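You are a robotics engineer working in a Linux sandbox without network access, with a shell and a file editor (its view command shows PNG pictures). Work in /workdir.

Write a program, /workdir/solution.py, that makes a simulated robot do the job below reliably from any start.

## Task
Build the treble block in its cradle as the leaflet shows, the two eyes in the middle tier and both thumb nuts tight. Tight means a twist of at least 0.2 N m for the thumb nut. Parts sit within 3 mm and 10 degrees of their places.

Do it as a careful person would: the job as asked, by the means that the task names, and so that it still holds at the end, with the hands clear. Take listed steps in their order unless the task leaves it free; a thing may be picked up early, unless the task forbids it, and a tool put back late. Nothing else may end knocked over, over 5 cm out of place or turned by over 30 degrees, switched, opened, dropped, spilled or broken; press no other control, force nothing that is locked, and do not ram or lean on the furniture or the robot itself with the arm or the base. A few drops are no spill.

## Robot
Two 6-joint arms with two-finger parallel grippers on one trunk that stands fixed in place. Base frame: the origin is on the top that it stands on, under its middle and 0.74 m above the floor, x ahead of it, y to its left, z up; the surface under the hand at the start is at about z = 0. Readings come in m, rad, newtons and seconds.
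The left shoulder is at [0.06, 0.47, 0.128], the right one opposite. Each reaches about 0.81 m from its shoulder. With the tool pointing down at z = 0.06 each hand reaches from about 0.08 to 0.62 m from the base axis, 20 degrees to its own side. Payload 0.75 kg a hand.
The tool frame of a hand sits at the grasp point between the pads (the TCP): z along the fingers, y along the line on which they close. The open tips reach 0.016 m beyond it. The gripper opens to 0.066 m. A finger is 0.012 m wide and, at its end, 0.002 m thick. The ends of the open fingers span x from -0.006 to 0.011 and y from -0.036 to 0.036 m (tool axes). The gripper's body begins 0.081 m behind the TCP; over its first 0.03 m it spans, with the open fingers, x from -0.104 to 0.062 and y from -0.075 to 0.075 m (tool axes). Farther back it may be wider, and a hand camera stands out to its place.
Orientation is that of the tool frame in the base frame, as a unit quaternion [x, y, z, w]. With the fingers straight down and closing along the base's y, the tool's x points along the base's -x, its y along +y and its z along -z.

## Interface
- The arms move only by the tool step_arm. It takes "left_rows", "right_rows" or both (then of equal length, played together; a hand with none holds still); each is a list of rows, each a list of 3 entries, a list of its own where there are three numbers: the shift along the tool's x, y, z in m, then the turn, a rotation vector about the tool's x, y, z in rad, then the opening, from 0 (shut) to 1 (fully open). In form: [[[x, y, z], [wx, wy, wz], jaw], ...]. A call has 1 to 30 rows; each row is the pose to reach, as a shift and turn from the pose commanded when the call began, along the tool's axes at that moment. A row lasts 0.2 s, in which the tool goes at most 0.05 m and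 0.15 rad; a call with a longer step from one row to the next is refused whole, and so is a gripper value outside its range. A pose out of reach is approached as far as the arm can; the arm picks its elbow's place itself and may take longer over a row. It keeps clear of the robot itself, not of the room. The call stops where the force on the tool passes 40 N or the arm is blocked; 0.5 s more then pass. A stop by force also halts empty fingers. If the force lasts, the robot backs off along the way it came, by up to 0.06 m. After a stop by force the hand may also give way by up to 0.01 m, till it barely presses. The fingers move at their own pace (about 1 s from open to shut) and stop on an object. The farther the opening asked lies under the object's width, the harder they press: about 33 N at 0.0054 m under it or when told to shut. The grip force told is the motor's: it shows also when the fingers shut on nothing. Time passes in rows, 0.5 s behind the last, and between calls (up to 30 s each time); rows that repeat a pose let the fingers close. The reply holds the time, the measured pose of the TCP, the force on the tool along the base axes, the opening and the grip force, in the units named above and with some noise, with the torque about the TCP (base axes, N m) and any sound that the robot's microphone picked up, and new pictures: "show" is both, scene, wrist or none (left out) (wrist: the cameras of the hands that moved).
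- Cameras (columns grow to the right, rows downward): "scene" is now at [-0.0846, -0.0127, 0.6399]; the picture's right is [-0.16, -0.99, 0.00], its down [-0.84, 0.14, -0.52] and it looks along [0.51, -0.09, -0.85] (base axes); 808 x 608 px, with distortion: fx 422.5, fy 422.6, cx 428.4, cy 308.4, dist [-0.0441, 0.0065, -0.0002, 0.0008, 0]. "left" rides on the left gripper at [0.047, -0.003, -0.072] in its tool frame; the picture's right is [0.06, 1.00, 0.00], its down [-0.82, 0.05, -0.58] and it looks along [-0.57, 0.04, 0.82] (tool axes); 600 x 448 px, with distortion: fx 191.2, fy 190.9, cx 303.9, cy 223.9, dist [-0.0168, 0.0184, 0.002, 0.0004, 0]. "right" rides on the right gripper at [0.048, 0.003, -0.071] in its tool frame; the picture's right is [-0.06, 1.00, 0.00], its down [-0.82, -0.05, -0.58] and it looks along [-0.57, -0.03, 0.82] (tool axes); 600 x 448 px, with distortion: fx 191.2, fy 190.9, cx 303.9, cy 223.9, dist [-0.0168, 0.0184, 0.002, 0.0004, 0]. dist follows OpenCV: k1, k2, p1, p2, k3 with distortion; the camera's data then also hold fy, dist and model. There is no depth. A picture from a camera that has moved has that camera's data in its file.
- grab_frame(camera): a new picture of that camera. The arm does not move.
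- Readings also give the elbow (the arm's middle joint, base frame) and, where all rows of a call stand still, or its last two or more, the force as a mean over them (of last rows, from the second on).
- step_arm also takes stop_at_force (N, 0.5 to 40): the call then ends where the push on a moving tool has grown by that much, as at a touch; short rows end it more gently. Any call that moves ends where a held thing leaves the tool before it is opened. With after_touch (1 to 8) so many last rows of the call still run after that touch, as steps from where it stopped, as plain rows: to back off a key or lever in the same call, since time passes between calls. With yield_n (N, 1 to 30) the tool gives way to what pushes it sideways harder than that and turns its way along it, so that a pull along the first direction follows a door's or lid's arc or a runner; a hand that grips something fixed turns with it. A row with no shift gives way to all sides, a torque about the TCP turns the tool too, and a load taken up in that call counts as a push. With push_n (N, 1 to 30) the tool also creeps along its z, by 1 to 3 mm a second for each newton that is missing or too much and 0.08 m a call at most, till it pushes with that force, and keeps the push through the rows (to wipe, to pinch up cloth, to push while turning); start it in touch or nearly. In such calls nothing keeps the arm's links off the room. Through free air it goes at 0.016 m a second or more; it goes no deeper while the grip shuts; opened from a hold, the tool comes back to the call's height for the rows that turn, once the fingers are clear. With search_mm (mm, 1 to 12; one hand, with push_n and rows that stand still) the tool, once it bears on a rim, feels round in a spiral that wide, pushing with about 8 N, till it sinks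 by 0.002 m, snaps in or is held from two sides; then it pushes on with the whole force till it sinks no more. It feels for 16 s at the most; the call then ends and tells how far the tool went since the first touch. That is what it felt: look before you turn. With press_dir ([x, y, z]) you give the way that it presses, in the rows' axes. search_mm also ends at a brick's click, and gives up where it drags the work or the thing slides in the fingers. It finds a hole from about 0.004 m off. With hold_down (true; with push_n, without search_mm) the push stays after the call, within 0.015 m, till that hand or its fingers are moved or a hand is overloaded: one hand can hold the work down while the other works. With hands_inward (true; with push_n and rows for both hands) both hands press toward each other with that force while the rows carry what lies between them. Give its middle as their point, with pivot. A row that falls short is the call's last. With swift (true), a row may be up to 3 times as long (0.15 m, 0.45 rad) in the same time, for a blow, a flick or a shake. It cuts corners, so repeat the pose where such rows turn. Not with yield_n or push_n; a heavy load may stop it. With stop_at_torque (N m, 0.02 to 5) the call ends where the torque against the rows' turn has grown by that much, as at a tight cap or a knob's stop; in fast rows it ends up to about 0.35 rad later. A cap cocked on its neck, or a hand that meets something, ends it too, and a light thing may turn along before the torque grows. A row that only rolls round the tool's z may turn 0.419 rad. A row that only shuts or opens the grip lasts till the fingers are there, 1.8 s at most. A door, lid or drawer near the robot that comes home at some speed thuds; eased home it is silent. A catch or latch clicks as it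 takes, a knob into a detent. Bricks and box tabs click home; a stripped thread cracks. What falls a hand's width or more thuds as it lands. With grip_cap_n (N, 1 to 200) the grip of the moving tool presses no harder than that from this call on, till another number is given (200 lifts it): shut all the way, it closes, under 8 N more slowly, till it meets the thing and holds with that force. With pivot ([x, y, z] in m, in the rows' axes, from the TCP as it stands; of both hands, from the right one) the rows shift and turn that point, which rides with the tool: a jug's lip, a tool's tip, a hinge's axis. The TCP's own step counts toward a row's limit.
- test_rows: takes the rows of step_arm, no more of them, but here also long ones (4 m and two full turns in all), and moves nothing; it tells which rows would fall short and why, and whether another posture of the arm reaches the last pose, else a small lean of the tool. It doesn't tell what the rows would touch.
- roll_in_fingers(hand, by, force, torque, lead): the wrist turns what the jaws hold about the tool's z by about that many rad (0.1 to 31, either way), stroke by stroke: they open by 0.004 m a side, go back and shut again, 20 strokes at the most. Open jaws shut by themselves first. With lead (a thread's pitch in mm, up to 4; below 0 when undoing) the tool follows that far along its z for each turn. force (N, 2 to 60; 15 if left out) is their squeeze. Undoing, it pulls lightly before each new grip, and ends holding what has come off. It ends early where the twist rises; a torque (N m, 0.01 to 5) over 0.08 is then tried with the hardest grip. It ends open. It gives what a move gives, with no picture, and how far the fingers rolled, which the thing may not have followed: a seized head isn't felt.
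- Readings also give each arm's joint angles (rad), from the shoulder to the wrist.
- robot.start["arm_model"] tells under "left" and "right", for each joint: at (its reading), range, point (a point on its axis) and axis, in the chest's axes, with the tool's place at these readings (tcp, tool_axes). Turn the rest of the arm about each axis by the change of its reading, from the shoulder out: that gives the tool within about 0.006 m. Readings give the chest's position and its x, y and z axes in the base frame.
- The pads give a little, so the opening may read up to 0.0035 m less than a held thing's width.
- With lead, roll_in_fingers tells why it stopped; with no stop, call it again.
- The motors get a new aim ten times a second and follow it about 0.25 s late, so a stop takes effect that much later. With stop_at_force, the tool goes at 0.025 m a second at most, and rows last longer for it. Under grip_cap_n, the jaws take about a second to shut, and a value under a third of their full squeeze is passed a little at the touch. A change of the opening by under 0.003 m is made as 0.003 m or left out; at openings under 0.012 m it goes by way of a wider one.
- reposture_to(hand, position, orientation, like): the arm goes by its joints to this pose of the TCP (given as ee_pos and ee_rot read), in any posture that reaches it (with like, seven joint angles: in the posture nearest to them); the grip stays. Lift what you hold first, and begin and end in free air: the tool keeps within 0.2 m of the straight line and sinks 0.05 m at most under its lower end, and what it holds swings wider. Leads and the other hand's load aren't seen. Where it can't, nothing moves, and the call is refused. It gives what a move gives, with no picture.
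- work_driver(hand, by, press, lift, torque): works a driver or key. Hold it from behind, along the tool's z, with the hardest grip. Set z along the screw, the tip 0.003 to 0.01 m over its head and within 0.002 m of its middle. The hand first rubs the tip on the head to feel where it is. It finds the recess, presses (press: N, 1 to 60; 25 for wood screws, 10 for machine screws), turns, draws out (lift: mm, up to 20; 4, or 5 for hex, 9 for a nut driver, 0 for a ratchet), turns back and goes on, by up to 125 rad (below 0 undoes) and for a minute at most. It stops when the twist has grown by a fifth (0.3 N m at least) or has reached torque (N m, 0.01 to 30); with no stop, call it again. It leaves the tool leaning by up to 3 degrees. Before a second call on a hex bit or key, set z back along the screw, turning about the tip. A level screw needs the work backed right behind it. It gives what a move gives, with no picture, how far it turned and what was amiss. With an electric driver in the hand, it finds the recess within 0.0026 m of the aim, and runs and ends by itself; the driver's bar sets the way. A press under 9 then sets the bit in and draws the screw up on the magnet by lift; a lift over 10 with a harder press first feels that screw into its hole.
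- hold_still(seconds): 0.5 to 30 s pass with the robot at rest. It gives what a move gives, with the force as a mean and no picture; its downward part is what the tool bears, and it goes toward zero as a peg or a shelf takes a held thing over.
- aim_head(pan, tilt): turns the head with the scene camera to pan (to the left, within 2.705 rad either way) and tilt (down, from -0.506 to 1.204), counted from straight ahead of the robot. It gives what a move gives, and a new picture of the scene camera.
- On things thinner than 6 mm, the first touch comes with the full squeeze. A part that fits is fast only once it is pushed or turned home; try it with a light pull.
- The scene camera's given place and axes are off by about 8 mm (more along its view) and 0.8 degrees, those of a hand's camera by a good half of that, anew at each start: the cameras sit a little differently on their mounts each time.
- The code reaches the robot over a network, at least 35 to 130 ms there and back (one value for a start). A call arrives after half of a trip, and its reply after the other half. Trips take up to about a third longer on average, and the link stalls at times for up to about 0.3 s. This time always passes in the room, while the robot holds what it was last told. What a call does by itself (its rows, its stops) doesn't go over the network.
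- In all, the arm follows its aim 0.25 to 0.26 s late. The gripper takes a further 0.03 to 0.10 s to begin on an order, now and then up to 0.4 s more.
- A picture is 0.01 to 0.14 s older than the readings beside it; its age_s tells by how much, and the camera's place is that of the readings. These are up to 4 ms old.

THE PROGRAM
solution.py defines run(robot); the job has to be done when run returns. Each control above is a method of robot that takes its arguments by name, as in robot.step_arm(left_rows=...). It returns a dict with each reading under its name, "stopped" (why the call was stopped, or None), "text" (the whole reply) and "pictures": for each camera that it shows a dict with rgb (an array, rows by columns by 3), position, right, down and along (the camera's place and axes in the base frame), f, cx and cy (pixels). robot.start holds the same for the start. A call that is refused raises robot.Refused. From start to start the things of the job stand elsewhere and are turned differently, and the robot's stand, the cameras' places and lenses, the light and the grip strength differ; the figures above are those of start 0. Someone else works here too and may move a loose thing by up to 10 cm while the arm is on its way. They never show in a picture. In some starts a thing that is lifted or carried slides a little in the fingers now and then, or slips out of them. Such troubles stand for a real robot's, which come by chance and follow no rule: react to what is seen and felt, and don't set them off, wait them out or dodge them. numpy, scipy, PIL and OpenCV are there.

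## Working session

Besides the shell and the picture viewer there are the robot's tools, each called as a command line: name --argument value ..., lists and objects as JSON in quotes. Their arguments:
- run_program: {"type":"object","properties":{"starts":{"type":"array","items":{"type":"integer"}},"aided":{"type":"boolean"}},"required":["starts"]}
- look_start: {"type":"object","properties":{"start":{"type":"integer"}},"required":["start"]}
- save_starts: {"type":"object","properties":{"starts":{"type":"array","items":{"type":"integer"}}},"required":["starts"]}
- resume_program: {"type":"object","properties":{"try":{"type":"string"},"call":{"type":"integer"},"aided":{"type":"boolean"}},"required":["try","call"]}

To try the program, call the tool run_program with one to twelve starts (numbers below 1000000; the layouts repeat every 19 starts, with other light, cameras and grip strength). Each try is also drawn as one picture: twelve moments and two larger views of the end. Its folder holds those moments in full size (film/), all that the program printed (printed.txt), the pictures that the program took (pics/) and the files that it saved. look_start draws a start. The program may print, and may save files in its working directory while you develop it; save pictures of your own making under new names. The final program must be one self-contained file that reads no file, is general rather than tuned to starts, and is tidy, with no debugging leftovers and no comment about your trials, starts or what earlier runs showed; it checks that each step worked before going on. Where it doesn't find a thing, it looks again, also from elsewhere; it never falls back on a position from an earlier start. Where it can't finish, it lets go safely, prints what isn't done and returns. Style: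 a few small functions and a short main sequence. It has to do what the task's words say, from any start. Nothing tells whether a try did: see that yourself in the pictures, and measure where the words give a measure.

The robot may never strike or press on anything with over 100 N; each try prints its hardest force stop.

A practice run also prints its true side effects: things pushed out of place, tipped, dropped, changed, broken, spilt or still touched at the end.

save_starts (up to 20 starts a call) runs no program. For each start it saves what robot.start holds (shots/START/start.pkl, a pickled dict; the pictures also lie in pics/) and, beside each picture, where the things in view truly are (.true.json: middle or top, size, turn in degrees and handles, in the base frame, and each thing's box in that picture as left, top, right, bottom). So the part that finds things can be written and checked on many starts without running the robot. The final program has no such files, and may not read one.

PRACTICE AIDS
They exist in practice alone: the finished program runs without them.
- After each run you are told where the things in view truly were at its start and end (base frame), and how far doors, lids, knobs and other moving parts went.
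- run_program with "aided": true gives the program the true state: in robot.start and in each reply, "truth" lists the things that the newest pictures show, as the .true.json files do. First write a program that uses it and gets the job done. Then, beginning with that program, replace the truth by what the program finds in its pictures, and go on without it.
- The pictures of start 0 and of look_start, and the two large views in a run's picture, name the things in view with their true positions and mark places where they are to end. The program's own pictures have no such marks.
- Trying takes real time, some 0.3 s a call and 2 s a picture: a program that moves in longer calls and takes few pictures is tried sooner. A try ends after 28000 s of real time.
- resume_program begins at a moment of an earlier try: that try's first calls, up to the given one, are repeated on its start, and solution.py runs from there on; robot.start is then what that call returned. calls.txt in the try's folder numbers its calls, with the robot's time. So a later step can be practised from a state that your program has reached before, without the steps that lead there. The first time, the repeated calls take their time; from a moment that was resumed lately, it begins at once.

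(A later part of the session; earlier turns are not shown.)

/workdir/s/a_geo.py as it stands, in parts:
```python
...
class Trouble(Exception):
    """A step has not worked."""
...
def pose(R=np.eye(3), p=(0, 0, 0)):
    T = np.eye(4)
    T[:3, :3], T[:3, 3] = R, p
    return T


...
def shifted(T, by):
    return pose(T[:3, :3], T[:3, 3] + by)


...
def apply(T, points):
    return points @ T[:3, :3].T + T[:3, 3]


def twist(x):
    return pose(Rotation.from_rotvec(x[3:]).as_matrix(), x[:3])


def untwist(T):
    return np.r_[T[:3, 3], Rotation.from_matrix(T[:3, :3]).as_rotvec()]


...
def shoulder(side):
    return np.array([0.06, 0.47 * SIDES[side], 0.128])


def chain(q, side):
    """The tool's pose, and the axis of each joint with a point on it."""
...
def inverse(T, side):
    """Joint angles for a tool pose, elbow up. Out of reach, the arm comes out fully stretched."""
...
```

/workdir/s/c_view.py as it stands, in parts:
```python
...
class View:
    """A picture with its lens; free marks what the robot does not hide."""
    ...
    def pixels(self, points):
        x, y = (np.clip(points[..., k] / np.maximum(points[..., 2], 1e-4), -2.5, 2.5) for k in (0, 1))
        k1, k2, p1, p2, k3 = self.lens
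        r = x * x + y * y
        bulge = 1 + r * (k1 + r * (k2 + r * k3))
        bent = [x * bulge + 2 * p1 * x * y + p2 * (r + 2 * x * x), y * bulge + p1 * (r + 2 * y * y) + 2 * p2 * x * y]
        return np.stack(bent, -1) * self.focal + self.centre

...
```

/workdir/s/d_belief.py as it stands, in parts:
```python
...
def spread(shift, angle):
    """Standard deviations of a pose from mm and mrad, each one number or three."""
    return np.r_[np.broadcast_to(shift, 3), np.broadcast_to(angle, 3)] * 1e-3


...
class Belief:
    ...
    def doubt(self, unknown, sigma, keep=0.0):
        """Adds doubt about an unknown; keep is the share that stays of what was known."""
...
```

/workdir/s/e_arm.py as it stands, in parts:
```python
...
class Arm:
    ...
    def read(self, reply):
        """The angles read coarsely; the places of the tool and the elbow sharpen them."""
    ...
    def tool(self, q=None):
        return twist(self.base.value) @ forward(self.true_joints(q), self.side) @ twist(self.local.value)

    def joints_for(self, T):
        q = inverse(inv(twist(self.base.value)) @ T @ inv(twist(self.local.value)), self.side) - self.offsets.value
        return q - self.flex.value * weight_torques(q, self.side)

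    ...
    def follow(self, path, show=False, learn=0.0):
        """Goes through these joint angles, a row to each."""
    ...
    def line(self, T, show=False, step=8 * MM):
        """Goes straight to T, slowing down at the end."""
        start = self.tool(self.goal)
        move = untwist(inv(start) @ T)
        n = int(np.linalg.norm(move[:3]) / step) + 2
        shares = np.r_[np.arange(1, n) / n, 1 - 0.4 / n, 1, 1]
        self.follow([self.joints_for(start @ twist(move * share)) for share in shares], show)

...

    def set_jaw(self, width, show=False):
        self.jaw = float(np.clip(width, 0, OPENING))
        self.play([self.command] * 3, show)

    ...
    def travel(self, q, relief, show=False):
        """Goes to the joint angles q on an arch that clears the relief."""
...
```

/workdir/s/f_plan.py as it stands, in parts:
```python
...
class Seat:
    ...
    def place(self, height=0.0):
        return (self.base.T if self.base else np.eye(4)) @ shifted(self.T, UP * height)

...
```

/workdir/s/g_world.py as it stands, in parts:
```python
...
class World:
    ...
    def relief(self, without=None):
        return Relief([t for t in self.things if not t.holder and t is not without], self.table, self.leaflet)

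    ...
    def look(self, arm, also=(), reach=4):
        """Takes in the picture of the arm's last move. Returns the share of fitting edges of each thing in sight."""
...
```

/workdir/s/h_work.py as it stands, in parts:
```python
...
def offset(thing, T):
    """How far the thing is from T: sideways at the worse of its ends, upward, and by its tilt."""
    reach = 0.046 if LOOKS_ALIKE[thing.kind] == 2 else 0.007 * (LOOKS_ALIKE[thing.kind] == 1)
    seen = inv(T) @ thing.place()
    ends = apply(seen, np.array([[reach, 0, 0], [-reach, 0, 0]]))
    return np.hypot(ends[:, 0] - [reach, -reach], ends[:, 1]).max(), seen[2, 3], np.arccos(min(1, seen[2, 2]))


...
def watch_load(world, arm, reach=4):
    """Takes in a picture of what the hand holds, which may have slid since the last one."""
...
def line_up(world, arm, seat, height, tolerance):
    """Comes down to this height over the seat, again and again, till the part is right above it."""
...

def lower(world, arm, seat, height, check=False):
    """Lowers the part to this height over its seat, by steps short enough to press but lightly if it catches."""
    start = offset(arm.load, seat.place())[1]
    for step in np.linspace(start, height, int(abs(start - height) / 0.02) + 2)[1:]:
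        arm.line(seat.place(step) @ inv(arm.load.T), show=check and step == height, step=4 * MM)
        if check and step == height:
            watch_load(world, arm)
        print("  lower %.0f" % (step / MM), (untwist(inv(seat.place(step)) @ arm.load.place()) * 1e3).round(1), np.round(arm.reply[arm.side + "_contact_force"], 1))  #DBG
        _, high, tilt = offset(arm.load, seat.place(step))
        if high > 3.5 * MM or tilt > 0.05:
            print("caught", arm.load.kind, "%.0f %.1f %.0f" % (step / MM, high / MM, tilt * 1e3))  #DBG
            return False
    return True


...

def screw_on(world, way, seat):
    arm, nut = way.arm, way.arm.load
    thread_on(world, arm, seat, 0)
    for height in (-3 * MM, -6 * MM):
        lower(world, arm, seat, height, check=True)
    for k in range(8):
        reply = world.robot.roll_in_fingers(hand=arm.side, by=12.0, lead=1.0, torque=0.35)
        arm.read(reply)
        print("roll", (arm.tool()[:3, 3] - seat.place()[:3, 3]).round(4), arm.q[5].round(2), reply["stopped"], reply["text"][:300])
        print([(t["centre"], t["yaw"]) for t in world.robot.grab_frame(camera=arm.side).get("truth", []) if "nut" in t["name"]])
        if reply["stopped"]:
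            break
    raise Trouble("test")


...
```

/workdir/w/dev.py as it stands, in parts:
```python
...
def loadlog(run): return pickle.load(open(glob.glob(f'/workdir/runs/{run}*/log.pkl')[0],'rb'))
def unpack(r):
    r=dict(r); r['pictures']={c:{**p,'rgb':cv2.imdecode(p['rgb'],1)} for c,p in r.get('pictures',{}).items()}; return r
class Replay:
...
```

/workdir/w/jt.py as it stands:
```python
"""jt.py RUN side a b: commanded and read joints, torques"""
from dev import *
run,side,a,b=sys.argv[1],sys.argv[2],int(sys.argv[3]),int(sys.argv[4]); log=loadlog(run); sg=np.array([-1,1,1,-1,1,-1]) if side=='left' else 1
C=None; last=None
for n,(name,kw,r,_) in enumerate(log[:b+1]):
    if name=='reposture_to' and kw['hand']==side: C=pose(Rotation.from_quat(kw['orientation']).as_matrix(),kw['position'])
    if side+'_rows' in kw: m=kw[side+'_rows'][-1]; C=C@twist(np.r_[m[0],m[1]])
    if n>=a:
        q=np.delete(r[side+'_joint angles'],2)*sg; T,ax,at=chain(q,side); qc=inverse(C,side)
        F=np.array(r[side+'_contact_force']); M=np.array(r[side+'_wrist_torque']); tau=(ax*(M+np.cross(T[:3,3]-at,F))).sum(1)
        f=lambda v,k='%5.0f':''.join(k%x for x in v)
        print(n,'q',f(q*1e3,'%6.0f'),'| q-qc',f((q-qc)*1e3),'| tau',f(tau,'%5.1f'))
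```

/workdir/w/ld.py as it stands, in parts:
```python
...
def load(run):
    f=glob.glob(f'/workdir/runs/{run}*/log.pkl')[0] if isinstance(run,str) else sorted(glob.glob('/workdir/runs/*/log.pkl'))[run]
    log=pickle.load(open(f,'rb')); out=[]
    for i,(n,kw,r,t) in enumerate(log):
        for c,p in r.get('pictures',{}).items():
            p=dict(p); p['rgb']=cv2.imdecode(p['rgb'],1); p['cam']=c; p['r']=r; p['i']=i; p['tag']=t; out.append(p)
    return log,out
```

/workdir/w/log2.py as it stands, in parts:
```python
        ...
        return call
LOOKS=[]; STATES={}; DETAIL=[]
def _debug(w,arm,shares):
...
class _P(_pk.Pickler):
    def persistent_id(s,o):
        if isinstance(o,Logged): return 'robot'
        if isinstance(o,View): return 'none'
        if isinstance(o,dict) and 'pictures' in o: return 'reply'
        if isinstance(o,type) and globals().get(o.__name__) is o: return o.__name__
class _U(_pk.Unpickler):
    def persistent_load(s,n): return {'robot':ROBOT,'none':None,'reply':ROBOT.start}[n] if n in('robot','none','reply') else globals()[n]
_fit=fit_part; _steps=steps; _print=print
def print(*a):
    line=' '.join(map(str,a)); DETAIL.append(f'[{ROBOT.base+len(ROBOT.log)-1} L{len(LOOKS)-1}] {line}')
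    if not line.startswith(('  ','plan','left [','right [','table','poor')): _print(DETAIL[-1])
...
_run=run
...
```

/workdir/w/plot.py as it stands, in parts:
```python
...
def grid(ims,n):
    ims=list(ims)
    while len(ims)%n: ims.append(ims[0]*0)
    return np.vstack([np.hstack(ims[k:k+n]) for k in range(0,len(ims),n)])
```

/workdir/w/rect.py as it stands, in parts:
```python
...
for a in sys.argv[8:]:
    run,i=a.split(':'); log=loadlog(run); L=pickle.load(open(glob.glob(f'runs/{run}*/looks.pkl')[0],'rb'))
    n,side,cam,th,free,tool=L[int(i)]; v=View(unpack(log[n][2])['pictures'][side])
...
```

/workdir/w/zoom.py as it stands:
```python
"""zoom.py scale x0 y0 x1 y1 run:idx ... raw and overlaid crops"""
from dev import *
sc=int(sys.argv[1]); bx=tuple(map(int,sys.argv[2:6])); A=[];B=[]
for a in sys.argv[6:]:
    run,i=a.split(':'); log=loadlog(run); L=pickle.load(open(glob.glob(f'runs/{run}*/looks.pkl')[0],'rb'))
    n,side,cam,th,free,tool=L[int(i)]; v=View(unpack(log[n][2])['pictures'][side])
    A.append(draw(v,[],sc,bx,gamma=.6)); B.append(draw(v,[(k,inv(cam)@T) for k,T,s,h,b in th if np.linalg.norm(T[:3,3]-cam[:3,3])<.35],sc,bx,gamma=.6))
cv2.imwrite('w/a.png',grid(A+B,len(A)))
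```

```bash
cd /workdir; python3 - <<'P'
def sub(f,a,b):
    s=open(f).read(); assert a in s,(f,a); open(f,'w').write(s.replace(a,b))
def between(f,a,b,new):
    s=open(f).read(); i=s.index(a); j=s.index(b,i); open(f,'w').write(s[:i]+new+s[j:])
sub('s/e_arm.py','''    def set_jaw(''','''    def wiggle(self, radius, show=False):
        """Circles round the goal with the waist and the wrist alone, which leaves the push as it is."""
        angle = np.linspace(0, 6 * np.pi, 25)
        swing = np.zeros((len(angle), 6))
        swing[:, [0, 4, 5]] = np.c_[np.cos(angle) / 0.45, np.sin(angle) / HAND, np.sin(1.5 * angle) / 0.08]
        self.follow([*(self.goal + swing * radius * np.sin(angle / 6)[:, None]), self.goal, self.goal], show)

    def set_jaw(''')
f='s/h_work.py'
between(f,'def lower(','def screw_on','''def lower(world, arm, seat, height):
    """Lowers the part to this height over its seat, by steps short enough to press but lightly if it catches."""
    start = offset(arm.load, seat.place())[1]
    for step in np.linspace(start, height, int(abs(start - height) / 0.02) + 2)[1:]:
        arm.line(seat.place(step) @ inv(arm.load.T), step=4 * MM)
        print("  lower %.0f" % (step / MM), (untwist(inv(seat.place(step)) @ arm.load.place()) * 1e3).round(1), np.round(arm.reply[arm.side + "_contact_force"], 1))  #DBG
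        for radius in (2.5 * MM, 4.5 * MM):
            if offset(arm.load, seat.place(step))[1] > 3.5 * MM:
                before = offset(arm.load, seat.place(step))[1]  #DBG
                arm.wiggle(radius, show=True)
                watch_load(world, arm)
                print("wiggle", arm.load.kind, "%.0f %.1f" % (step / MM, before / MM), (untwist(inv(seat.place(step)) @ arm.load.place()) * 1e3).round(1), np.round(arm.reply[arm.side + "_contact_force"], 1))  #DBG
        _, high, tilt = offset(arm.load, seat.place(step))
        if high > 3.5 * MM or tilt > 0.05:
            return False
    return True


def thread_on(world, arm, seat, drop):
    """Brings the held part over its seat, past each rim, and down."""
    above = seat.place(seat.rims[0] + 0.02) @ inv(arm.load.T)
    aside = (shoulder(arm.side) * [1, 0.3, 0] - above[:3, 3]) * [1, 1, 0]
    arm.travel(arm.joints_for(shifted(above, 0.06 * aside / np.linalg.norm(aside) + UP * 0.012)), world.relief(), show=True)
    watch_load(world, arm)
    for attempt in range(8):
        height = offset(arm.load, seat.place())[1]
        ahead = [rim for rim in seat.rims if rim - 6.5 * MM < height]
        if ahead:
            if ahead[0] < seat.rims[0] and height > ahead[0] + 0.02:
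                lower(world, arm, seat, ahead[0] + 0.014)
            line_up(world, arm, seat, ahead[0] + 4 * MM, 2 * MM if seat.base is None else MM if ahead[1:] else 0.6 * MM)
            height = max(drop, ahead[0] - 10 * MM)
            if lower(world, arm, seat, height) and height == drop:
                return
        elif lower(world, arm, seat, drop) or offset(arm.load, seat.place())[1] < FARTHEST_DROP:
            return
        else:
            arm.line(seat.place(offset(arm.load, seat.place())[1] + 5 * MM) @ inv(arm.load.T))
    raise Trouble(f"the {arm.load.kind} catches on its way down")


def let_go(world, arm, opening, T):
    """Opens the hand on a part that is to lie at T, and makes sure that it stays there as the hand rises."""
    thing, low = arm.load, arm.tool(arm.goal)
    arm.set_jaw(opening)
    thing.holder = arm.load = None
    for attempt in range(3):
        thing.T = T
        world.belief.doubt(thing, spread((1, 1, 2), (20, 20, 40)))
        arm.line(shifted(low, UP * 0.014), show=True)
        share = world.look(arm).get(thing, 0)
        aside, high, tilt = offset(thing, T)
        print("  put", (untwist(inv(T) @ thing.T) * 1e3).round(1), "share %.2f" % share)  #DBG
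        if share > 0.5 and high < 2.5 * MM and tilt < 0.05:
            return
        print("not seated", thing.kind, (untwist(inv(T) @ thing.T) * 1e3).round(1), "share %.2f" % share)  #DBG
        arm.wiggle(3 * MM)
        arm.line(low)
    raise Trouble(f"the {thing.kind} does not lie in its place")


def put(world, way, seat):
    arm, thing = way.arm, way.arm.load
    thread_on(world, arm, seat, way.drop)
    if seat.base and thing.kind != "bolted cheek":
        world.belief.doubt(seat.base, spread((0.5, 0.5, 0), (0.5, 0.5, 8)), keep=1)
    let_go(world, arm, way.grip.opening, seat.place())
    thing.built = seat.base is not None
    arm.line(shifted(arm.tool(arm.goal), UP * (seat.rims[0] + 0.012)), step=0.015)


''')
sub(f,'lower(world, arm, seat, height, check=True)','arm.line(seat.place(height) @ inv(nut.T), show=True); watch_load(world, arm); print("nut", offset(nut, seat.place()), arm.reply[arm.side + "_contact_force"])')
P
./mk from 020_start12 4
```

```text
020_start12 call 104
```

resume_program --try "020_start12" --call 104 --aided true

```text
start 12: the program crashed; ended at 414 s after 0 calls; force stops 0; side effects: none; picture: runs/022_start12/film.png
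truly, at the start (base frame, m): bolted cheek middle [0.411, 0.312, 0.054], turned -59.0 degrees; wooden spacer middle [0.382, 0.135, 0.009], turned 63.0 degrees; wooden spacer middle [0.46, 0.127, 0.009], turned -17.0 degrees; sheave bush middle [0.123, -0.33, 0.008], turned 162.0 degrees; block sheave middle [0.424, -0.203, 0.008], turned 44.0 degrees; block partition middle [0.148, -0.051, 0.005], turned -136.0 degrees; large eye spacer middle [0.255, 0.265, 0.009], turned -91.0 degrees; small eye spacer middle [0.211, 0.483, 0.009], turned -100.0 degrees; sheave bush middle [0.258, -0.257, 0.008], turned -106.0 degrees; block sheave middle [0.447, -0.056, 0.008], turned 67.0 degrees; block partition middle [0.48, -0.305, 0.005], turned -158.0 degrees; wooden spacer middle [0.162, 0.059, 0.009], turned 71.0 degrees; wooden spacer middle [0.101, 0.314, 0.009], turned -4.0 degrees; sheave bush middle [0.381, 0.047, 0.008], turned 140.0 degrees; block sheave middle [0.269, -0.098, 0.008], turned 109.0 degrees; strapped cheek middle [0.175, 0.165, 0.007], turned 16.0 degrees
truly, at the end (base frame, m): bolted cheek middle [0.29, 0.029, 0.066], turned -90.0 degrees; wooden spacer middle [0.382, 0.135, 0.009], turned 63.0 degrees; wooden spacer middle [0.46, 0.127, 0.009], turned -17.0 degrees; sheave bush middle [0.123, -0.33, 0.008], turned 162.0 degrees; block sheave middle [0.424, -0.203, 0.008], turned 44.0 degrees; block partition middle [0.148, -0.051, 0.005], turned -136.0 degrees; large eye spacer middle [0.255, 0.265, 0.009], turned -91.0 degrees; small eye spacer middle [0.211, 0.483, 0.009], turned -100.0 degrees; sheave bush middle [0.29, 0.029, 0.032], turned 118.0 degrees; block sheave middle [0.447, -0.056, 0.008], turned 67.0 degrees; block partition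 middle [0.48, -0.305, 0.005], turned -158.0 degrees; wooden spacer middle [0.291, 0.078, 0.033], turned 90.0 degrees; wooden spacer middle [0.29, -0.02, 0.033], turned -91.0 degrees; sheave bush middle [0.381, 0.047, 0.008], turned 140.0 degrees; block sheave middle [0.269, -0.098, 0.008], turned 109.0 degrees; strapped cheek middle [0.175, 0.165, 0.007], turned 16.0 degrees
real 0 cpu 1
Traceback (most recent call last):
  File "solution.py", line 1445, in run
    try: _run(ROBOT)
         ~~~~^^^^^^^
  File "solution.py", line 1400, in run
    fit_part(world, kind, side, z)
    ~~~~~~~~^^^^^^^^^^^^^^^^^^^^^^
  File "solution.py", line 1435, in fit_part
    f=_io.BytesIO(); _P(f).dump(world); k=_steps().index(step); STATES[k]=(ROBOT.base+len(ROBOT.log)-1,f.getvalue()); print('  STEP',k,step[0])
                     ~~~~~~~~~~^^^^^^^
_pickle.PicklingError: Can't pickle <class '<run_path>.World'>: import of module '<run_path>' failed
```

```bash
cd /workdir; python3 - <<'P'
def sub(f,a,b):
    s=open(f).read(); assert a in s,(f,a); open(f,'w').write(s.replace(a,b))
f='w/log2.py'
sub(f,"if isinstance(o,type) and globals().get(o.__name__) is o: return o.__name__","if isinstance(o,type) and CLASSES.get(o.__name__) is o: return o.__name__")
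sub(f,"else globals()[n]","else CLASSES[n]")
sub(f,"LOOKS=[]; ","CLASSES={k:v for k,v in globals().items() if isinstance(v,type)}\nLOOKS=[]; ")
sub(f,"    try: _run(ROBOT)\n","    try: _run(ROBOT)\n    except Trouble as e: print('TROUBLE',e)\n")
P
./mk from 020_start12 4
```

```text
020_start12 call 104
```

resume_program --try "020_start12" --call 104 --aided true

```text
start 12: the program ran to its end; ended at 1364 s after 286 calls; force stops 0; side effects: none; picture: runs/023_start12/film.png
truly, at the start (base frame, m): bolted cheek middle [0.411, 0.312, 0.054], turned -59.0 degrees; wooden spacer middle [0.382, 0.135, 0.009], turned 63.0 degrees; wooden spacer middle [0.46, 0.127, 0.009], turned -17.0 degrees; sheave bush middle [0.123, -0.33, 0.008], turned 162.0 degrees; block sheave middle [0.424, -0.203, 0.008], turned 44.0 degrees; block partition middle [0.148, -0.051, 0.005], turned -136.0 degrees; large eye spacer middle [0.255, 0.265, 0.009], turned -91.0 degrees; small eye spacer middle [0.211, 0.483, 0.009], turned -100.0 degrees; sheave bush middle [0.258, -0.257, 0.008], turned -106.0 degrees; block sheave middle [0.447, -0.056, 0.008], turned 67.0 degrees; block partition middle [0.48, -0.305, 0.005], turned -158.0 degrees; wooden spacer middle [0.162, 0.059, 0.009], turned 71.0 degrees; wooden spacer middle [0.101, 0.314, 0.009], turned -4.0 degrees; sheave bush middle [0.381, 0.047, 0.008], turned 140.0 degrees; block sheave middle [0.269, -0.098, 0.008], turned 109.0 degrees; strapped cheek middle [0.175, 0.165, 0.007], turned 16.0 degrees
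truly, at the end (base frame, m): bolted cheek middle [0.289, 0.031, 0.066], turned -90.0 degrees; wooden spacer middle [0.29, 0.08, 0.086], turned 90.0 degrees; wooden spacer middle [0.289, -0.018, 0.086], turned -90.0 degrees; block partition middle [0.29, 0.031, 0.046], turned -90.0 degrees; large eye spacer middle [0.289, -0.037, 0.059], turned -90.0 degrees; small eye spacer middle [0.289, 0.092, 0.059], turned 91.0 degrees; block sheave middle [0.289, 0.031, 0.086], turned 79.0 degrees; block partition middle [0.289, 0.031, 0.073], turned -90.0 degrees; wooden spacer middle [0.29, 0.08, 0.032], turned 90.0 degrees; wooden spacer middle [0.289, -0.018, 0.032], turned -90.0 degrees; strapped cheek middle [0.289, 0.03, 0.102], turned -90.0 degrees; thumb nut middle [0.129, 0.043, 0.007], turned 16.0 degrees; thumb nut middle [0.157, -0.003, 0.007], turned 81.0 degrees
[144 L17] wiggle partition 19 3.9 [ 1.6  0.8 -2.4  3.1 -6.3  3.1] [-7.4 13.8 -3.7]
[146 L18] wiggle partition 0 4.5 [ 0.5  0.3  0.2 -0.  -1.1  2. ] [ 0.2 -1.4  4.5]
[166 L29] wiggle small eye 47 5.4 [ 0.5  0.2 -2.8  6.2 -7.9 -0.9] [ 1.6 -3.8  2.1]
[213 L47] slid? sheave 0.78 0.60 [  0.3  -0.1  -0.6  -7.3 -16.    0.5]
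[223 L55] wiggle sheave 6 4.0 [-1.1 -0.6 -1.5 -4.6  1.3 -0.7] [ -8.9 -21.3  -5.5]
[240 L63] wiggle partition 30 7.4 [-1.6  0.4  4.1 -4.6 -1.9  2.2] [-1.5 -3.3 -6.4]
[241 L64] wiggle partition 30 4.1 [-1.5  0.1  6.2 -3.  -7.9 -2.9] [ 5.3  6.6 -1.4]
[278 L81] wiggle wooden spacer 33 6.8 [-1.5 -0.2  3.7  1.8 -1.4 -3.1] [ 1.7 -6.7 -2. ]
[279 L82] wiggle wooden spacer 33 3.7 [-0.2  0.6  4.8  2.7 -9.1 -5.4] [  4.3 -12.1   1.5]
[284 L85] wiggle wooden spacer 20 8.4 [-1.  -0.5  3.7  1.3 -6.1  3.2] [ 4.1 -8.2 -3.1]
[285 L86] wiggle wooden spacer 20 3.7 [-1.  -0.4  5.  -0.5 -9.6 -1.4] [ 0.6 -1.9 -2.8]
[288 L88] wiggle wooden spacer 20 7.0 [-1.  -0.6  4.4 -0.1 -9.7  1. ] [  6.6 -14.7  -0.4]
[289 L89] wiggle wooden spacer 20 4.4 [ -1.   -0.1   6.3   4.3 -11.4  -0.8] [  3.7 -10.5  -0.5]
[292 L91] wiggle wooden spacer 20 10.7 [-2.4 -0.5  8.3  3.  -4.2 -1.1] [-5.  11.  -5.1]
[293 L92] wiggle wooden spacer 20 8.3 [-2.3 -0.5  8.5  0.1 -6.3 -0.2] [-4.3  9.9 -6.8]
[297 L95] wiggle wooden spacer 20 7.0 [-0.3  0.   6.   5.2 -9.3  3.4] [-0.1  1.7 -2.8]
[298 L96] wiggle wooden spacer 20 6.0 [-0.8 -0.6  5.1  1.9 -7.9  1.5] [-1.8  2.5 -2.3]
[370 L127] slid? nut 0.62 0.49 [ -2.5  -0.1   4.5  -1.4 -39.8   0. ]
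[390 L137] TROUBLE no way was found to bring a nut to its place
real 1340 cpu 28
```

```bash
cd /workdir
sed -i 's/^C=None; last=None/C=None; base=min(n for n,_ in pickle.load(open(glob.glob(f"runs\/{run}*\/states.pkl")[0],"rb")).values()) if log[0][2]["t"]>0 else 0; a-=base; b-=base/; s/print(n,/print(n+base,/' w/jt.py
sed -i 's/^    if side+._rows. in kw: m=/    if C is None: C=forward(np.delete(r[side+"_joint angles"],2)*sg,side)\n&/' w/jt.py
sed -n '/STEP 12/,/STEP 13/p' runs/023_start12/detail.txt | cut -c1-130;  sed -n '/STEP 16/,$p' runs/023_start12/detail.txt | cut -c1-130; python3 w/jt.py 023 right 274 300
```

```text
[269 L75]   STEP 12 wooden spacer
[269 L75] plan wooden spacer 0.9 left direct w 28 lean -5 drop 0 take 0.4 put 0.5 [0.46 0.13]
[271 L76]   pick [0.6 0.1 2.5] share 0.84
[272 L77]   pick [-0.4 -0.5  0.1] share 0.93
[273 L77]   width 26.7 of 28.0 33.2
[274 L78]   in hand [ 0.2  0.6  0.3 -3.6  4.5 -5.6]
[276 L80]   line 47 [-0.2  0.6  4.7  4.7 -8.2 -1.5] 0.95
[277 L80]   lower 33 [  1.3  -0.4   6.8   6.4 -10.9   0.2] [  8.3 -17.2   4.6]
[278 L81] wiggle wooden spacer 33 6.8 [-1.5 -0.2  3.7  1.8 -1.4 -3.1] [ 1.7 -6.7 -2. ]
[279 L82] wiggle wooden spacer 33 3.7 [-0.2  0.6  4.8  2.7 -9.1 -5.4] [  4.3 -12.1   1.5]
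[280 L83]   line 47 [-0.1  0.8 -2.4  1.1  2.6 -5.6] 0.90
[281 L83]   lower 33 [ 0.8 -0.1 -0.1 -0.8 -1.  -5.8] [ 10.1 -26.    4.8]
[282 L84]   line 34 [ 0.1  0.1  2.7 -0.3  0.3 -1.4] 0.90
[283 L84]   lower 20 [ 1.2  0.4  8.4  4.9 -9.9 -1.3] [  9.5 -20.7   9. ]
[284 L85] wiggle wooden spacer 20 8.4 [-1.  -0.5  3.7  1.3 -6.1  3.2] [ 4.1 -8.2 -3.1]
[285 L86] wiggle wooden spacer 20 3.7 [-1.  -0.4  5.  -0.5 -9.6 -1.4] [ 0.6 -1.9 -2.8]
[286 L87]   line 34 [ 0.5 -0.3  0.7 -3.8 -0.9  2.1] 0.87
[287 L87]   lower 20 [  0.2   0.3   7.    7.2 -10.8   3.9] [  8.9 -19.4   8.2]
[288 L88] wiggle wooden spacer 20 7.0 [-1.  -0.6  4.4 -0.1 -9.7  1. ] [  6.6 -14.7  -0.4]
[289 L89] wiggle wooden spacer 20 4.4 [ -1.   -0.1   6.3   4.3 -11.4  -0.8] [  3.7 -10.5  -0.5]
[290 L90]   line 34 [  0.3  -0.3   5.9   5.1 -15.9   1.8] 0.90
[291 L90]   lower 20 [  1.2  -0.6  10.7   8.2 -18.8   3.9] [  5.7 -12.3   5.3]
[292 L91] wiggle wooden spacer 20 10.7 [-2.4 -0.5  8.3  3.  -4.2 -1.1] [-5.  11.  -5.1]
[293 L92] wiggle wooden spacer 20 8.3 [-2.3 -0.5  8.5  0.1 -6.3 -0.2] [-4.3  9.9 -6.8]
[294 L93]   line 34 [  0.3   0.7   8.7   8.8 -16.1  -2.8] 0.89
[295 L94]   line 34 [-0.2 -0.3  2.3  2.1 -0.7 -4.3] 0.92
[296 L94]   lower 20 [ 0.2 -0.1  7.   7.1 -7.3 -1.8] [  8.3 -18.   11. ]
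[297 L95] wiggle wooden spacer 20 7.0 [-0.3  0.   6.   5.2 -9.3  3.4] [-0.1  1.7 -2.8]
[298 L96] wiggle wooden spacer 20 6.0 [-0.8 -0.6  5.1  1.9 -7.9  1.5] [-1.8  2.5 -2.3]
[299 L97]   line 34 [ 0.9 -1.4 -1.8  0.   2.2  3. ] 0.90
[300 L98]   line 34 [ 0.3 -0.4 -2.1  1.4  3.1  2.7] 0.89
[301 L98]   lower 20 [-0.1  0.4  0.4  2.3  0.4 -1. ] [  7.6 -20.8   4.8]
[302 L98]   lower 10 [-0.3  0.2  1.7  1.2 -0.8 -3.1] [ 1.6 -3.   5.5]
[303 L98]   lower 0 [-0.4  0.2  0.3 -0.6  1.3  0.8] [-1.4  4.   3.5]
[305 L99]   put [-0.3  0.3 -0.2 11.9 -1.8 -5.8] share 0.94
[306 L99]   STEP 13 bush
[361 L123]   STEP 16 nut
[361 L123] plan nut 3.0 right stopover w 25 lean -0 drop 0 take 0.2 put 0.2 [ 0.39 -0.13]
[366 L124]   pick [0.3 0.  1.7] share 0.75
[367 L125]   pick [0.3 1.2 2.7] share 0.62
[368 L126]   pick [ 0.7  0.1 -0.4] share 0.62
[369 L126]   width 24.4 of 25.2 33.1
[370 L127] slid? nut 0.62 0.49 [ -2.5  -0.1   4.5  -1.4 -39.8   0. ]
[370 L128]   in hand [  1.6   2.3  -3.9  29.4 -26.1   1.1]
[372 L130]   line 4 [ 0.2 -0.4 -0.8  2.3 -2.6  1.4] 0.60
[373 L130]   lower 0 [-0.4 -1.3  0.1  2.8  0.2 -1.2] [ 0.6 -0.5  3.5]
[375 L131]   put [ -0.8  -0.2  -3.9   6.8 -11.9   0. ] share 0.67
[376 L131] plan nut 3.2 right stopover w 25 lean -0 drop 0 take 0.4 put 0.3 [ 0.24 -0.37]
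[379 L132]   pick [-0.9 -0.8  1.1] share 0.80
[380 L133]   pick [ 0.7  0.3 -0.4] share 0.65
[381 L133]   width 24.2 of 25.2 33.2
[382 L134]   in hand [-0.4 -0.1  0.4 -2.6  2.6  1.7]
[386 L136]   line 4 [-0.1  0.8  1.  -2.6  2.1  1.9] 0.64
[387 L136]   lower 0 [-0.4  0.1  0.4 -3.2  1.3  3.5] [0.5 6.2 5.2]
[389 L137]   put [ 0.4  0.1 -1.9 -7.8 -3.7 -0. ] share 0.74
[390 L137] TROUBLE no way was found to bring a nut to its place
274 q   -106  -314  1613    -2  1700    -2 | q-qc   -72   -9    8   63   -6  -56 | tau   0.4  0.0 -0.3  0.3 -0.2  0.0
275 q   -106  -316  1613    -2  1700    -2 | q-qc   -72  -11    8   63   -6  -56 | tau  -0.2 -0.1 -0.2 -0.2 -0.1  0.0
276 q   -106  -316  1613    -2  1700    -2 | q-qc   -72  -11    8   63   -6  -56 | tau  -0.0 -0.2 -0.5 -0.1 -0.2  0.0
277 q   -106  -316  1613    -2  1700    -2 | q-qc   -72  -11    8   63   -6  -56 | tau  -0.2  0.0 -0.3 -0.1 -0.2  0.0
278 q   -106  -316  1613    -2  1700    -2 | q-qc   -72  -11    8   63   -6  -56 | tau  -0.1  0.0 -0.2 -0.1 -0.2  0.1
279 q   -106  -316  1613    -2  1700    -2 | q-qc   -72  -11    8   63   -6  -56 | tau   0.1  0.2  0.1  0.1  0.0  0.1
280 q   -106  -316  1613    -2  1700    -2 | q-qc   -72  -11    8   63   -6  -56 | tau  -0.0 -0.0  0.1 -0.0  0.1  0.0
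281 q   -106  -316  1613    -2  1700    -2 | q-qc   -72  -11    8   63   -6  -56 | tau  -0.0 -0.1 -0.4  0.0 -0.2  0.0
282 q   -106  -316  1613    -2  1700    -2 | q-qc   -72  -11    8   63   -6  -56 | tau   0.1  0.1 -0.1  0.1 -0.1  0.0
283 q   -106  -316  1613    -2  1700    -2 | q-qc   -72  -11    8   63   -6  -56 | tau   0.2 -0.1 -0.6  0.1 -0.3 -0.0
284 q   -106  -318  1613    -2  1700    -2 | q-qc   -72  -13    8   63   -6  -56 | tau  -0.0  0.2  0.2 -0.0 -0.0 -0.0
285 q   -106  -318  1613    -2  1700    -2 | q-qc   -72  -13    8   63   -6  -56 | tau   0.3 -0.2 -0.2  0.2 -0.0  0.1
286 q   -106  -318  1613    -2  1700    -2 | q-qc   -72  -13    8   63   -6  -56 | tau  -0.1 -0.2 -0.4 -0.1 -0.2  0.0
287 q   -106  -318  1613    -2  1700    -2 | q-qc   -72  -13    8   63   -6  -56 | tau  -0.1  0.2 -0.1 -0.0 -0.2  0.0
288 q   -106  -318  1613    -2  1700    -2 | q-qc   -72  -13    8   63   -6  -56 | tau   0.2 -0.1 -0.2  0.1 -0.1 -0.0
289 q   -106  -318  1613    -2  1700    -2 | q-qc   -72  -13    8   63   -6  -56 | tau  -0.0 -0.1 -0.0 -0.0  0.1  0.0
290 q   -106  -318  1613    -2  1700    -2 | q-qc   -72  -13    8   63   -6  -56 | tau  -0.0 -0.2 -0.5  0.0 -0.2  0.0
291 q   -106  -318  1613    -2  1700    -2 | q-qc   -72  -13    8   63   -6  -56 | tau  -0.1  0.1 -0.1 -0.1 -0.1  0.0
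292 q   -106  -318  1613    -2  1700    -2 | q-qc   -72  -13    8   63   -6  -56 | tau  -0.3  0.0 -0.0 -0.2 -0.0  0.0
293 q   -106  -318  1613    -2  1700    -2 | q-qc   -72  -13    8   63   -6  -56 | tau  -0.2  0.1 -0.0 -0.2 -0.0 -0.0
294 q   -106  -318  1613    -2  1700    -2 | q-qc   -72  -13    8   63   -6  -56 | tau   0.1 -0.1 -0.4  0.1 -0.2  0.0
295 q   -106  -318  1613    -2  1700    -2 | q-qc   -72  -13    8   63   -6  -56 | tau  -0.1 -0.1 -0.0 -0.1  0.1 -0.0
296 q   -106  -318  1613    -2  1700    -2 | q-qc   -72  -13    8   63   -6  -56 | tau  -0.1  0.1  0.1 -0.1  0.0  0.0
297 q   -106  -318  1613    -2  1700    -3 | q-qc   -72  -13    8   63   -6  -57 | tau  -0.1  0.0  0.1 -0.1  0.1  0.0
298 q   -106  -318  1613    -2  1700    -3 | q-qc   -72  -13    8   63   -6  -57 | tau  -0.2  0.0 -0.2 -0.2 -0.2  0.0
299 q   -106  -318  1613    -2  1700    -3 | q-qc   -72  -13    8   63   -6  -57 | tau  -0.2  0.2  0.3 -0.1  0.1  0.0
300 q   -106  -318  1613    -2  1700    -3 | q-qc   -72  -13    8   63   -6  -57 | tau  -0.0  0.2  0.2  0.0 -0.0  0.0
```

```bash
cd /workdir; cat > w/jt.py <<'P'
"""jt.py RUN side a b: read joints, reading-command, torques (command replayed through a resumed run's parent: give PARENT as 5th arg)"""
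from dev import *
run,side,a,b=sys.argv[1],sys.argv[2],int(sys.argv[3]),int(sys.argv[4]); log=loadlog(run); sg=np.array([-1,1,1,-1,1,-1]) if side=='left' else 1
if len(sys.argv)>5: log=loadlog(sys.argv[5])[:1+min(n for n,_ in pickle.load(open(glob.glob(f"runs/{run}*/states.pkl")[0],"rb")).values())]+log[1:]
for n,(name,kw,r,_) in enumerate(log[:b+1]):
    if name=='reposture_to' and kw['hand']==side: C=pose(Rotation.from_quat(kw['orientation']).as_matrix(),kw['position'])
    if side+'_rows' in kw: m=kw[side+'_rows'][-1]; C=C@twist(np.r_[m[0],m[1]])
    if n>=a:
        q=np.delete(r[side+'_joint angles'],2)*sg; T,ax,at=chain(q,side); qc=inverse(C,side)
        F=np.array(r[side+'_contact_force']); M=np.array(r[side+'_wrist_torque']); tau=(ax*(M+np.cross(T[:3,3]-at,F))).sum(1)
        f=lambda v,k='%5.0f':''.join(k%x for x in v)
        print(n,'q',f(q*1e3,'%6.0f'),'| q-qc',f((q-qc)*1e3),'| tau',f(tau,'%5.1f'))
P
python3 w/jt.py 023 left 275 303 020_start12
```

```text
275 q  -1234   436  1152   112  1538  1869 | q-qc     4   44   -0    2   -2   -6 | tau  -0.4 -0.3 -5.2 -0.0 -4.6 -0.1
276 q  -1169   661   848   106  1600  1951 | q-qc     2   40   -3    2    6    0 | tau  -0.2 -0.0 -2.4 -0.1 -2.3  0.0
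277 q  -1173   660   892   106  1557  1943 | q-qc    -2   38  -10    3   12   -3 | tau   0.2 -1.9 -4.7  0.2 -3.4  0.0
278 q  -1168   658   904   105  1555  1950 | q-qc    -1   36    2    2   -1    4 | tau  -0.8  0.7 -1.1 -0.4 -1.7  0.0
279 q  -1168   656   904   101  1550  1953 | q-qc    -1   34    2   -2   -6    7 | tau  -0.7 -1.0 -3.3 -0.0 -2.9  0.0
280 q  -1168   672   853   105  1595  1955 | q-qc     3   50   -1    2    3    4 | tau  -0.5 -1.3 -5.0  0.1 -4.2  0.1
281 q  -1169   668   897   103  1552  1951 | q-qc     2   49   -6    1    6    7 | tau  -1.0 -2.1 -6.5  0.0 -5.1  0.0
282 q  -1169   668   887   103  1564  1948 | q-qc     2   49  -13    1   15    4 | tau   0.1 -0.1 -2.3  0.2 -2.0  0.1
283 q  -1169   661   929   103  1518  1944 | q-qc     2   42  -23    1   21    5 | tau  -0.1 -4.4 -6.9  0.2 -4.1  0.0
284 q  -1169   656   951   103  1506  1939 | q-qc    -3   37   -1    1   -4   -0 | tau   0.0  1.1 -1.5 -0.1 -2.3  0.0
285 q  -1168   654   951   101  1506  1946 | q-qc    -2   35   -1   -1   -4    7 | tau  -0.3  1.0 -0.0  0.0 -0.9  0.1
286 q  -1169   670   888   101  1562  1946 | q-qc     3   51  -16   -1   16    2 | tau  -0.4 -1.2 -5.4  0.1 -4.6  0.1
287 q  -1171   654   942   108  1511  1939 | q-qc     1   36  -11    4   14   -2 | tau  -0.0 -3.9 -6.4  0.3 -3.8 -0.0
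288 q  -1169   651   956   103  1503  1943 | q-qc    -2   33    3   -1  -10    2 | tau  -0.2  0.1 -3.3  0.2 -3.2  0.0
289 q  -1169   649   953   106  1504  1944 | q-qc    -2   31   -0    2   -9    3 | tau  -0.6  0.0 -2.3 -0.0 -2.4  0.0
290 q  -1171   649   908   106  1546  1944 | q-qc     2   32    0   -1    3    0 | tau  -0.1 -2.0 -5.0  0.3 -3.7  0.0
291 q  -1173   649   941   110  1511  1937 | q-qc     0   26   -8    1    9   -5 | tau  -0.0 -2.4 -4.0  0.1 -2.3  0.1
292 q  -1171   648   949   110  1517  1944 | q-qc    -3   25    0    1    4    2 | tau   0.1  2.3  3.6 -0.2  2.0 -0.0
293 q  -1169   648   949   108  1517  1944 | q-qc    -1   25    0   -1    4    2 | tau   0.1  3.2  3.9 -0.2  1.7  0.1
294 q  -1171   648   902   112  1550  1948 | q-qc     3   27   -3    2    4    4 | tau  -0.3 -0.0 -0.7 -0.0 -0.8 -0.0
295 q  -1173   661   899   112  1557  1948 | q-qc     1   35   -5    2   10    6 | tau  -0.0 -1.3 -3.2  0.0 -2.3  0.0
296 q  -1173   656   941   113  1513  1941 | q-qc     1   27   -9    4   12    5 | tau  -0.0 -5.4 -6.9  0.5 -3.4  0.0
297 q  -1171   654   946   112  1510  1937 | q-qc    -2   25   -4    3   -1    1 | tau   0.2  1.0  0.7  0.1 -0.2  0.0
298 q  -1171   654   949   110  1510  1939 | q-qc    -2   25   -1    1   -1    3 | tau  -0.3  0.9  1.0 -0.1  0.3 -0.0
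299 q  -1175   670   897   112  1557  1939 | q-qc    -0   41   -5    2    8   -1 | tau  -0.7 -2.3 -5.5 -0.1 -4.0  0.0
300 q  -1173   670   901   112  1553  1941 | q-qc    -0   43   -2    3    4   -3 | tau  -0.7 -1.0 -4.1 -0.2 -3.3  0.0
301 q  -1173   668   942   113  1511  1943 | q-qc    -1   41   -5    5    7    0 | tau  -1.0 -2.4 -5.7 -0.1 -4.0 -0.0
302 q  -1171   667   970   112  1482  1943 | q-qc     1    6   -6    4    9    3 | tau   0.1 -2.6 -2.0  0.1 -0.3  0.0
303 q  -1173   674   998   112  1450  1937 | q-qc    -1   10   -5    3    8   -0 | tau   0.2 -1.4  0.2  0.0  1.1  0.0
```

```bash
cd /workdir; python3 w/zoom.py 5 265 140 350 230 023:124 023:126 023:128 023:131 023:134
```

```text
(no output)
```

View /workdir/w/a.png

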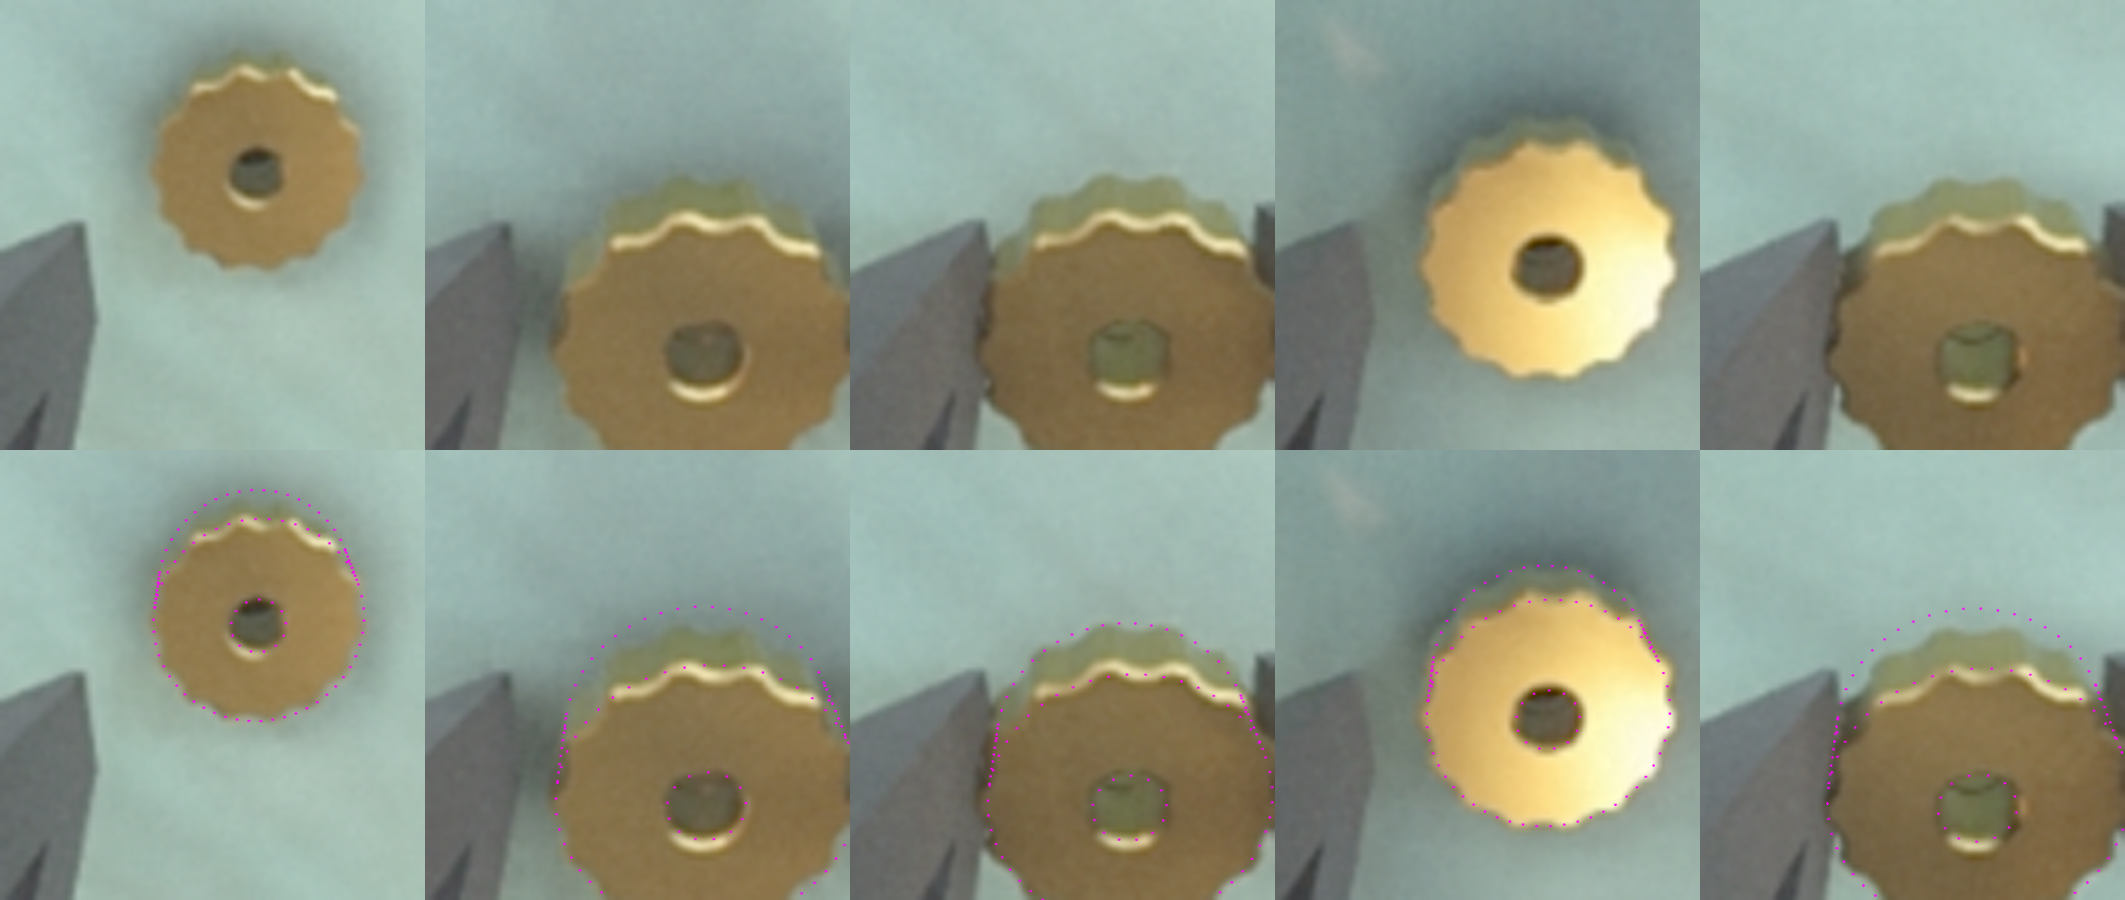

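```bash
cd /workdir; python3 - <<'P'
import sys; sys.path.insert(0,'w')
from dev import *
best=[]
for run in ('023','020_start4','020_start12','018'):
    log=loadlog(run); L=pickle.load(open(glob.glob(f'runs/{run}*/looks.pkl')[0],'rb'))
    for l in log:
        for t in l[2].get('truth',[]) or []:
            if 'nut' in t['name']: nt=t
    for i,(n,side,cam,th,free,tool) in enumerate(L):
        v=None
        for k,T,s,h,b in th:
            if k=='nut' and s is not None and not h:
                e=(inv(T)@cam)[:3,3]; d=np.linalg.norm(e); el=np.degrees(np.arcsin(e[2]/d))
                if el<42: best.append((d,el,run,n,side,cam,T))
print(nt)
best.sort(key=lambda b:b[0]*(1+b[1]/25)); ims=[]
for d,el,run,n,side,cam,T in best[:8]:
    v=View(unpack(loadlog(run)[n][2])['pictures'][side]); e=(inv(T)@cam)[:3,3]; a=np.arctan2(e[1],e[0])
    X,Z=np.meshgrid(np.arange(-22,22,.1),np.arange(30,-14,-.1))
    P=np.dstack([-np.sin(a)*X,np.cos(a)*X,Z])*MM
    im=cv2.remap(v.rgb[...,::-1].copy(),v.pixels(apply(inv(cam)@T,P)).astype(np.float32),None,cv2.INTER_CUBIC); im=(np.clip(im/im.max(),0,1)**.7*255).astype(np.uint8)
    for x in range(-20,21,5):
        for z in range(-10,30,5): cv2.drawMarker(im,((x+22)*10,(30-z)*10),(0,255,255) if x or z else (0,0,255),0,6)
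    cv2.putText(im,'%.0f %.0f'%(d*1e3,el),(5,20),0,.6,(0,255,255)); ims.append(im)
cv2.imwrite('w/a.png',grid(ims,4))
P
cp w/a.png w/b.png; python3 w/rect.py nut 13.3 -18 18 -18 18 .0818 023:124 023:126 023:132 023:133; python3 -c "
import cv2,numpy as np
a=cv2.imread('w/b.png');b=cv2.imread('w/a.png');cv2.imwrite('w/a.png',np.vstack([a,cv2.resize(b,(a.shape[1],440))]))"
```

```text
{'name': 'thumb nut', 'centre': [0.129, 0.043, 0.007], 'size': [0.026, 0.026, 0.013], 'yaw': 16.0, 'tilt': 0, 'foot_top_z': [0.0, 0.013]}
```

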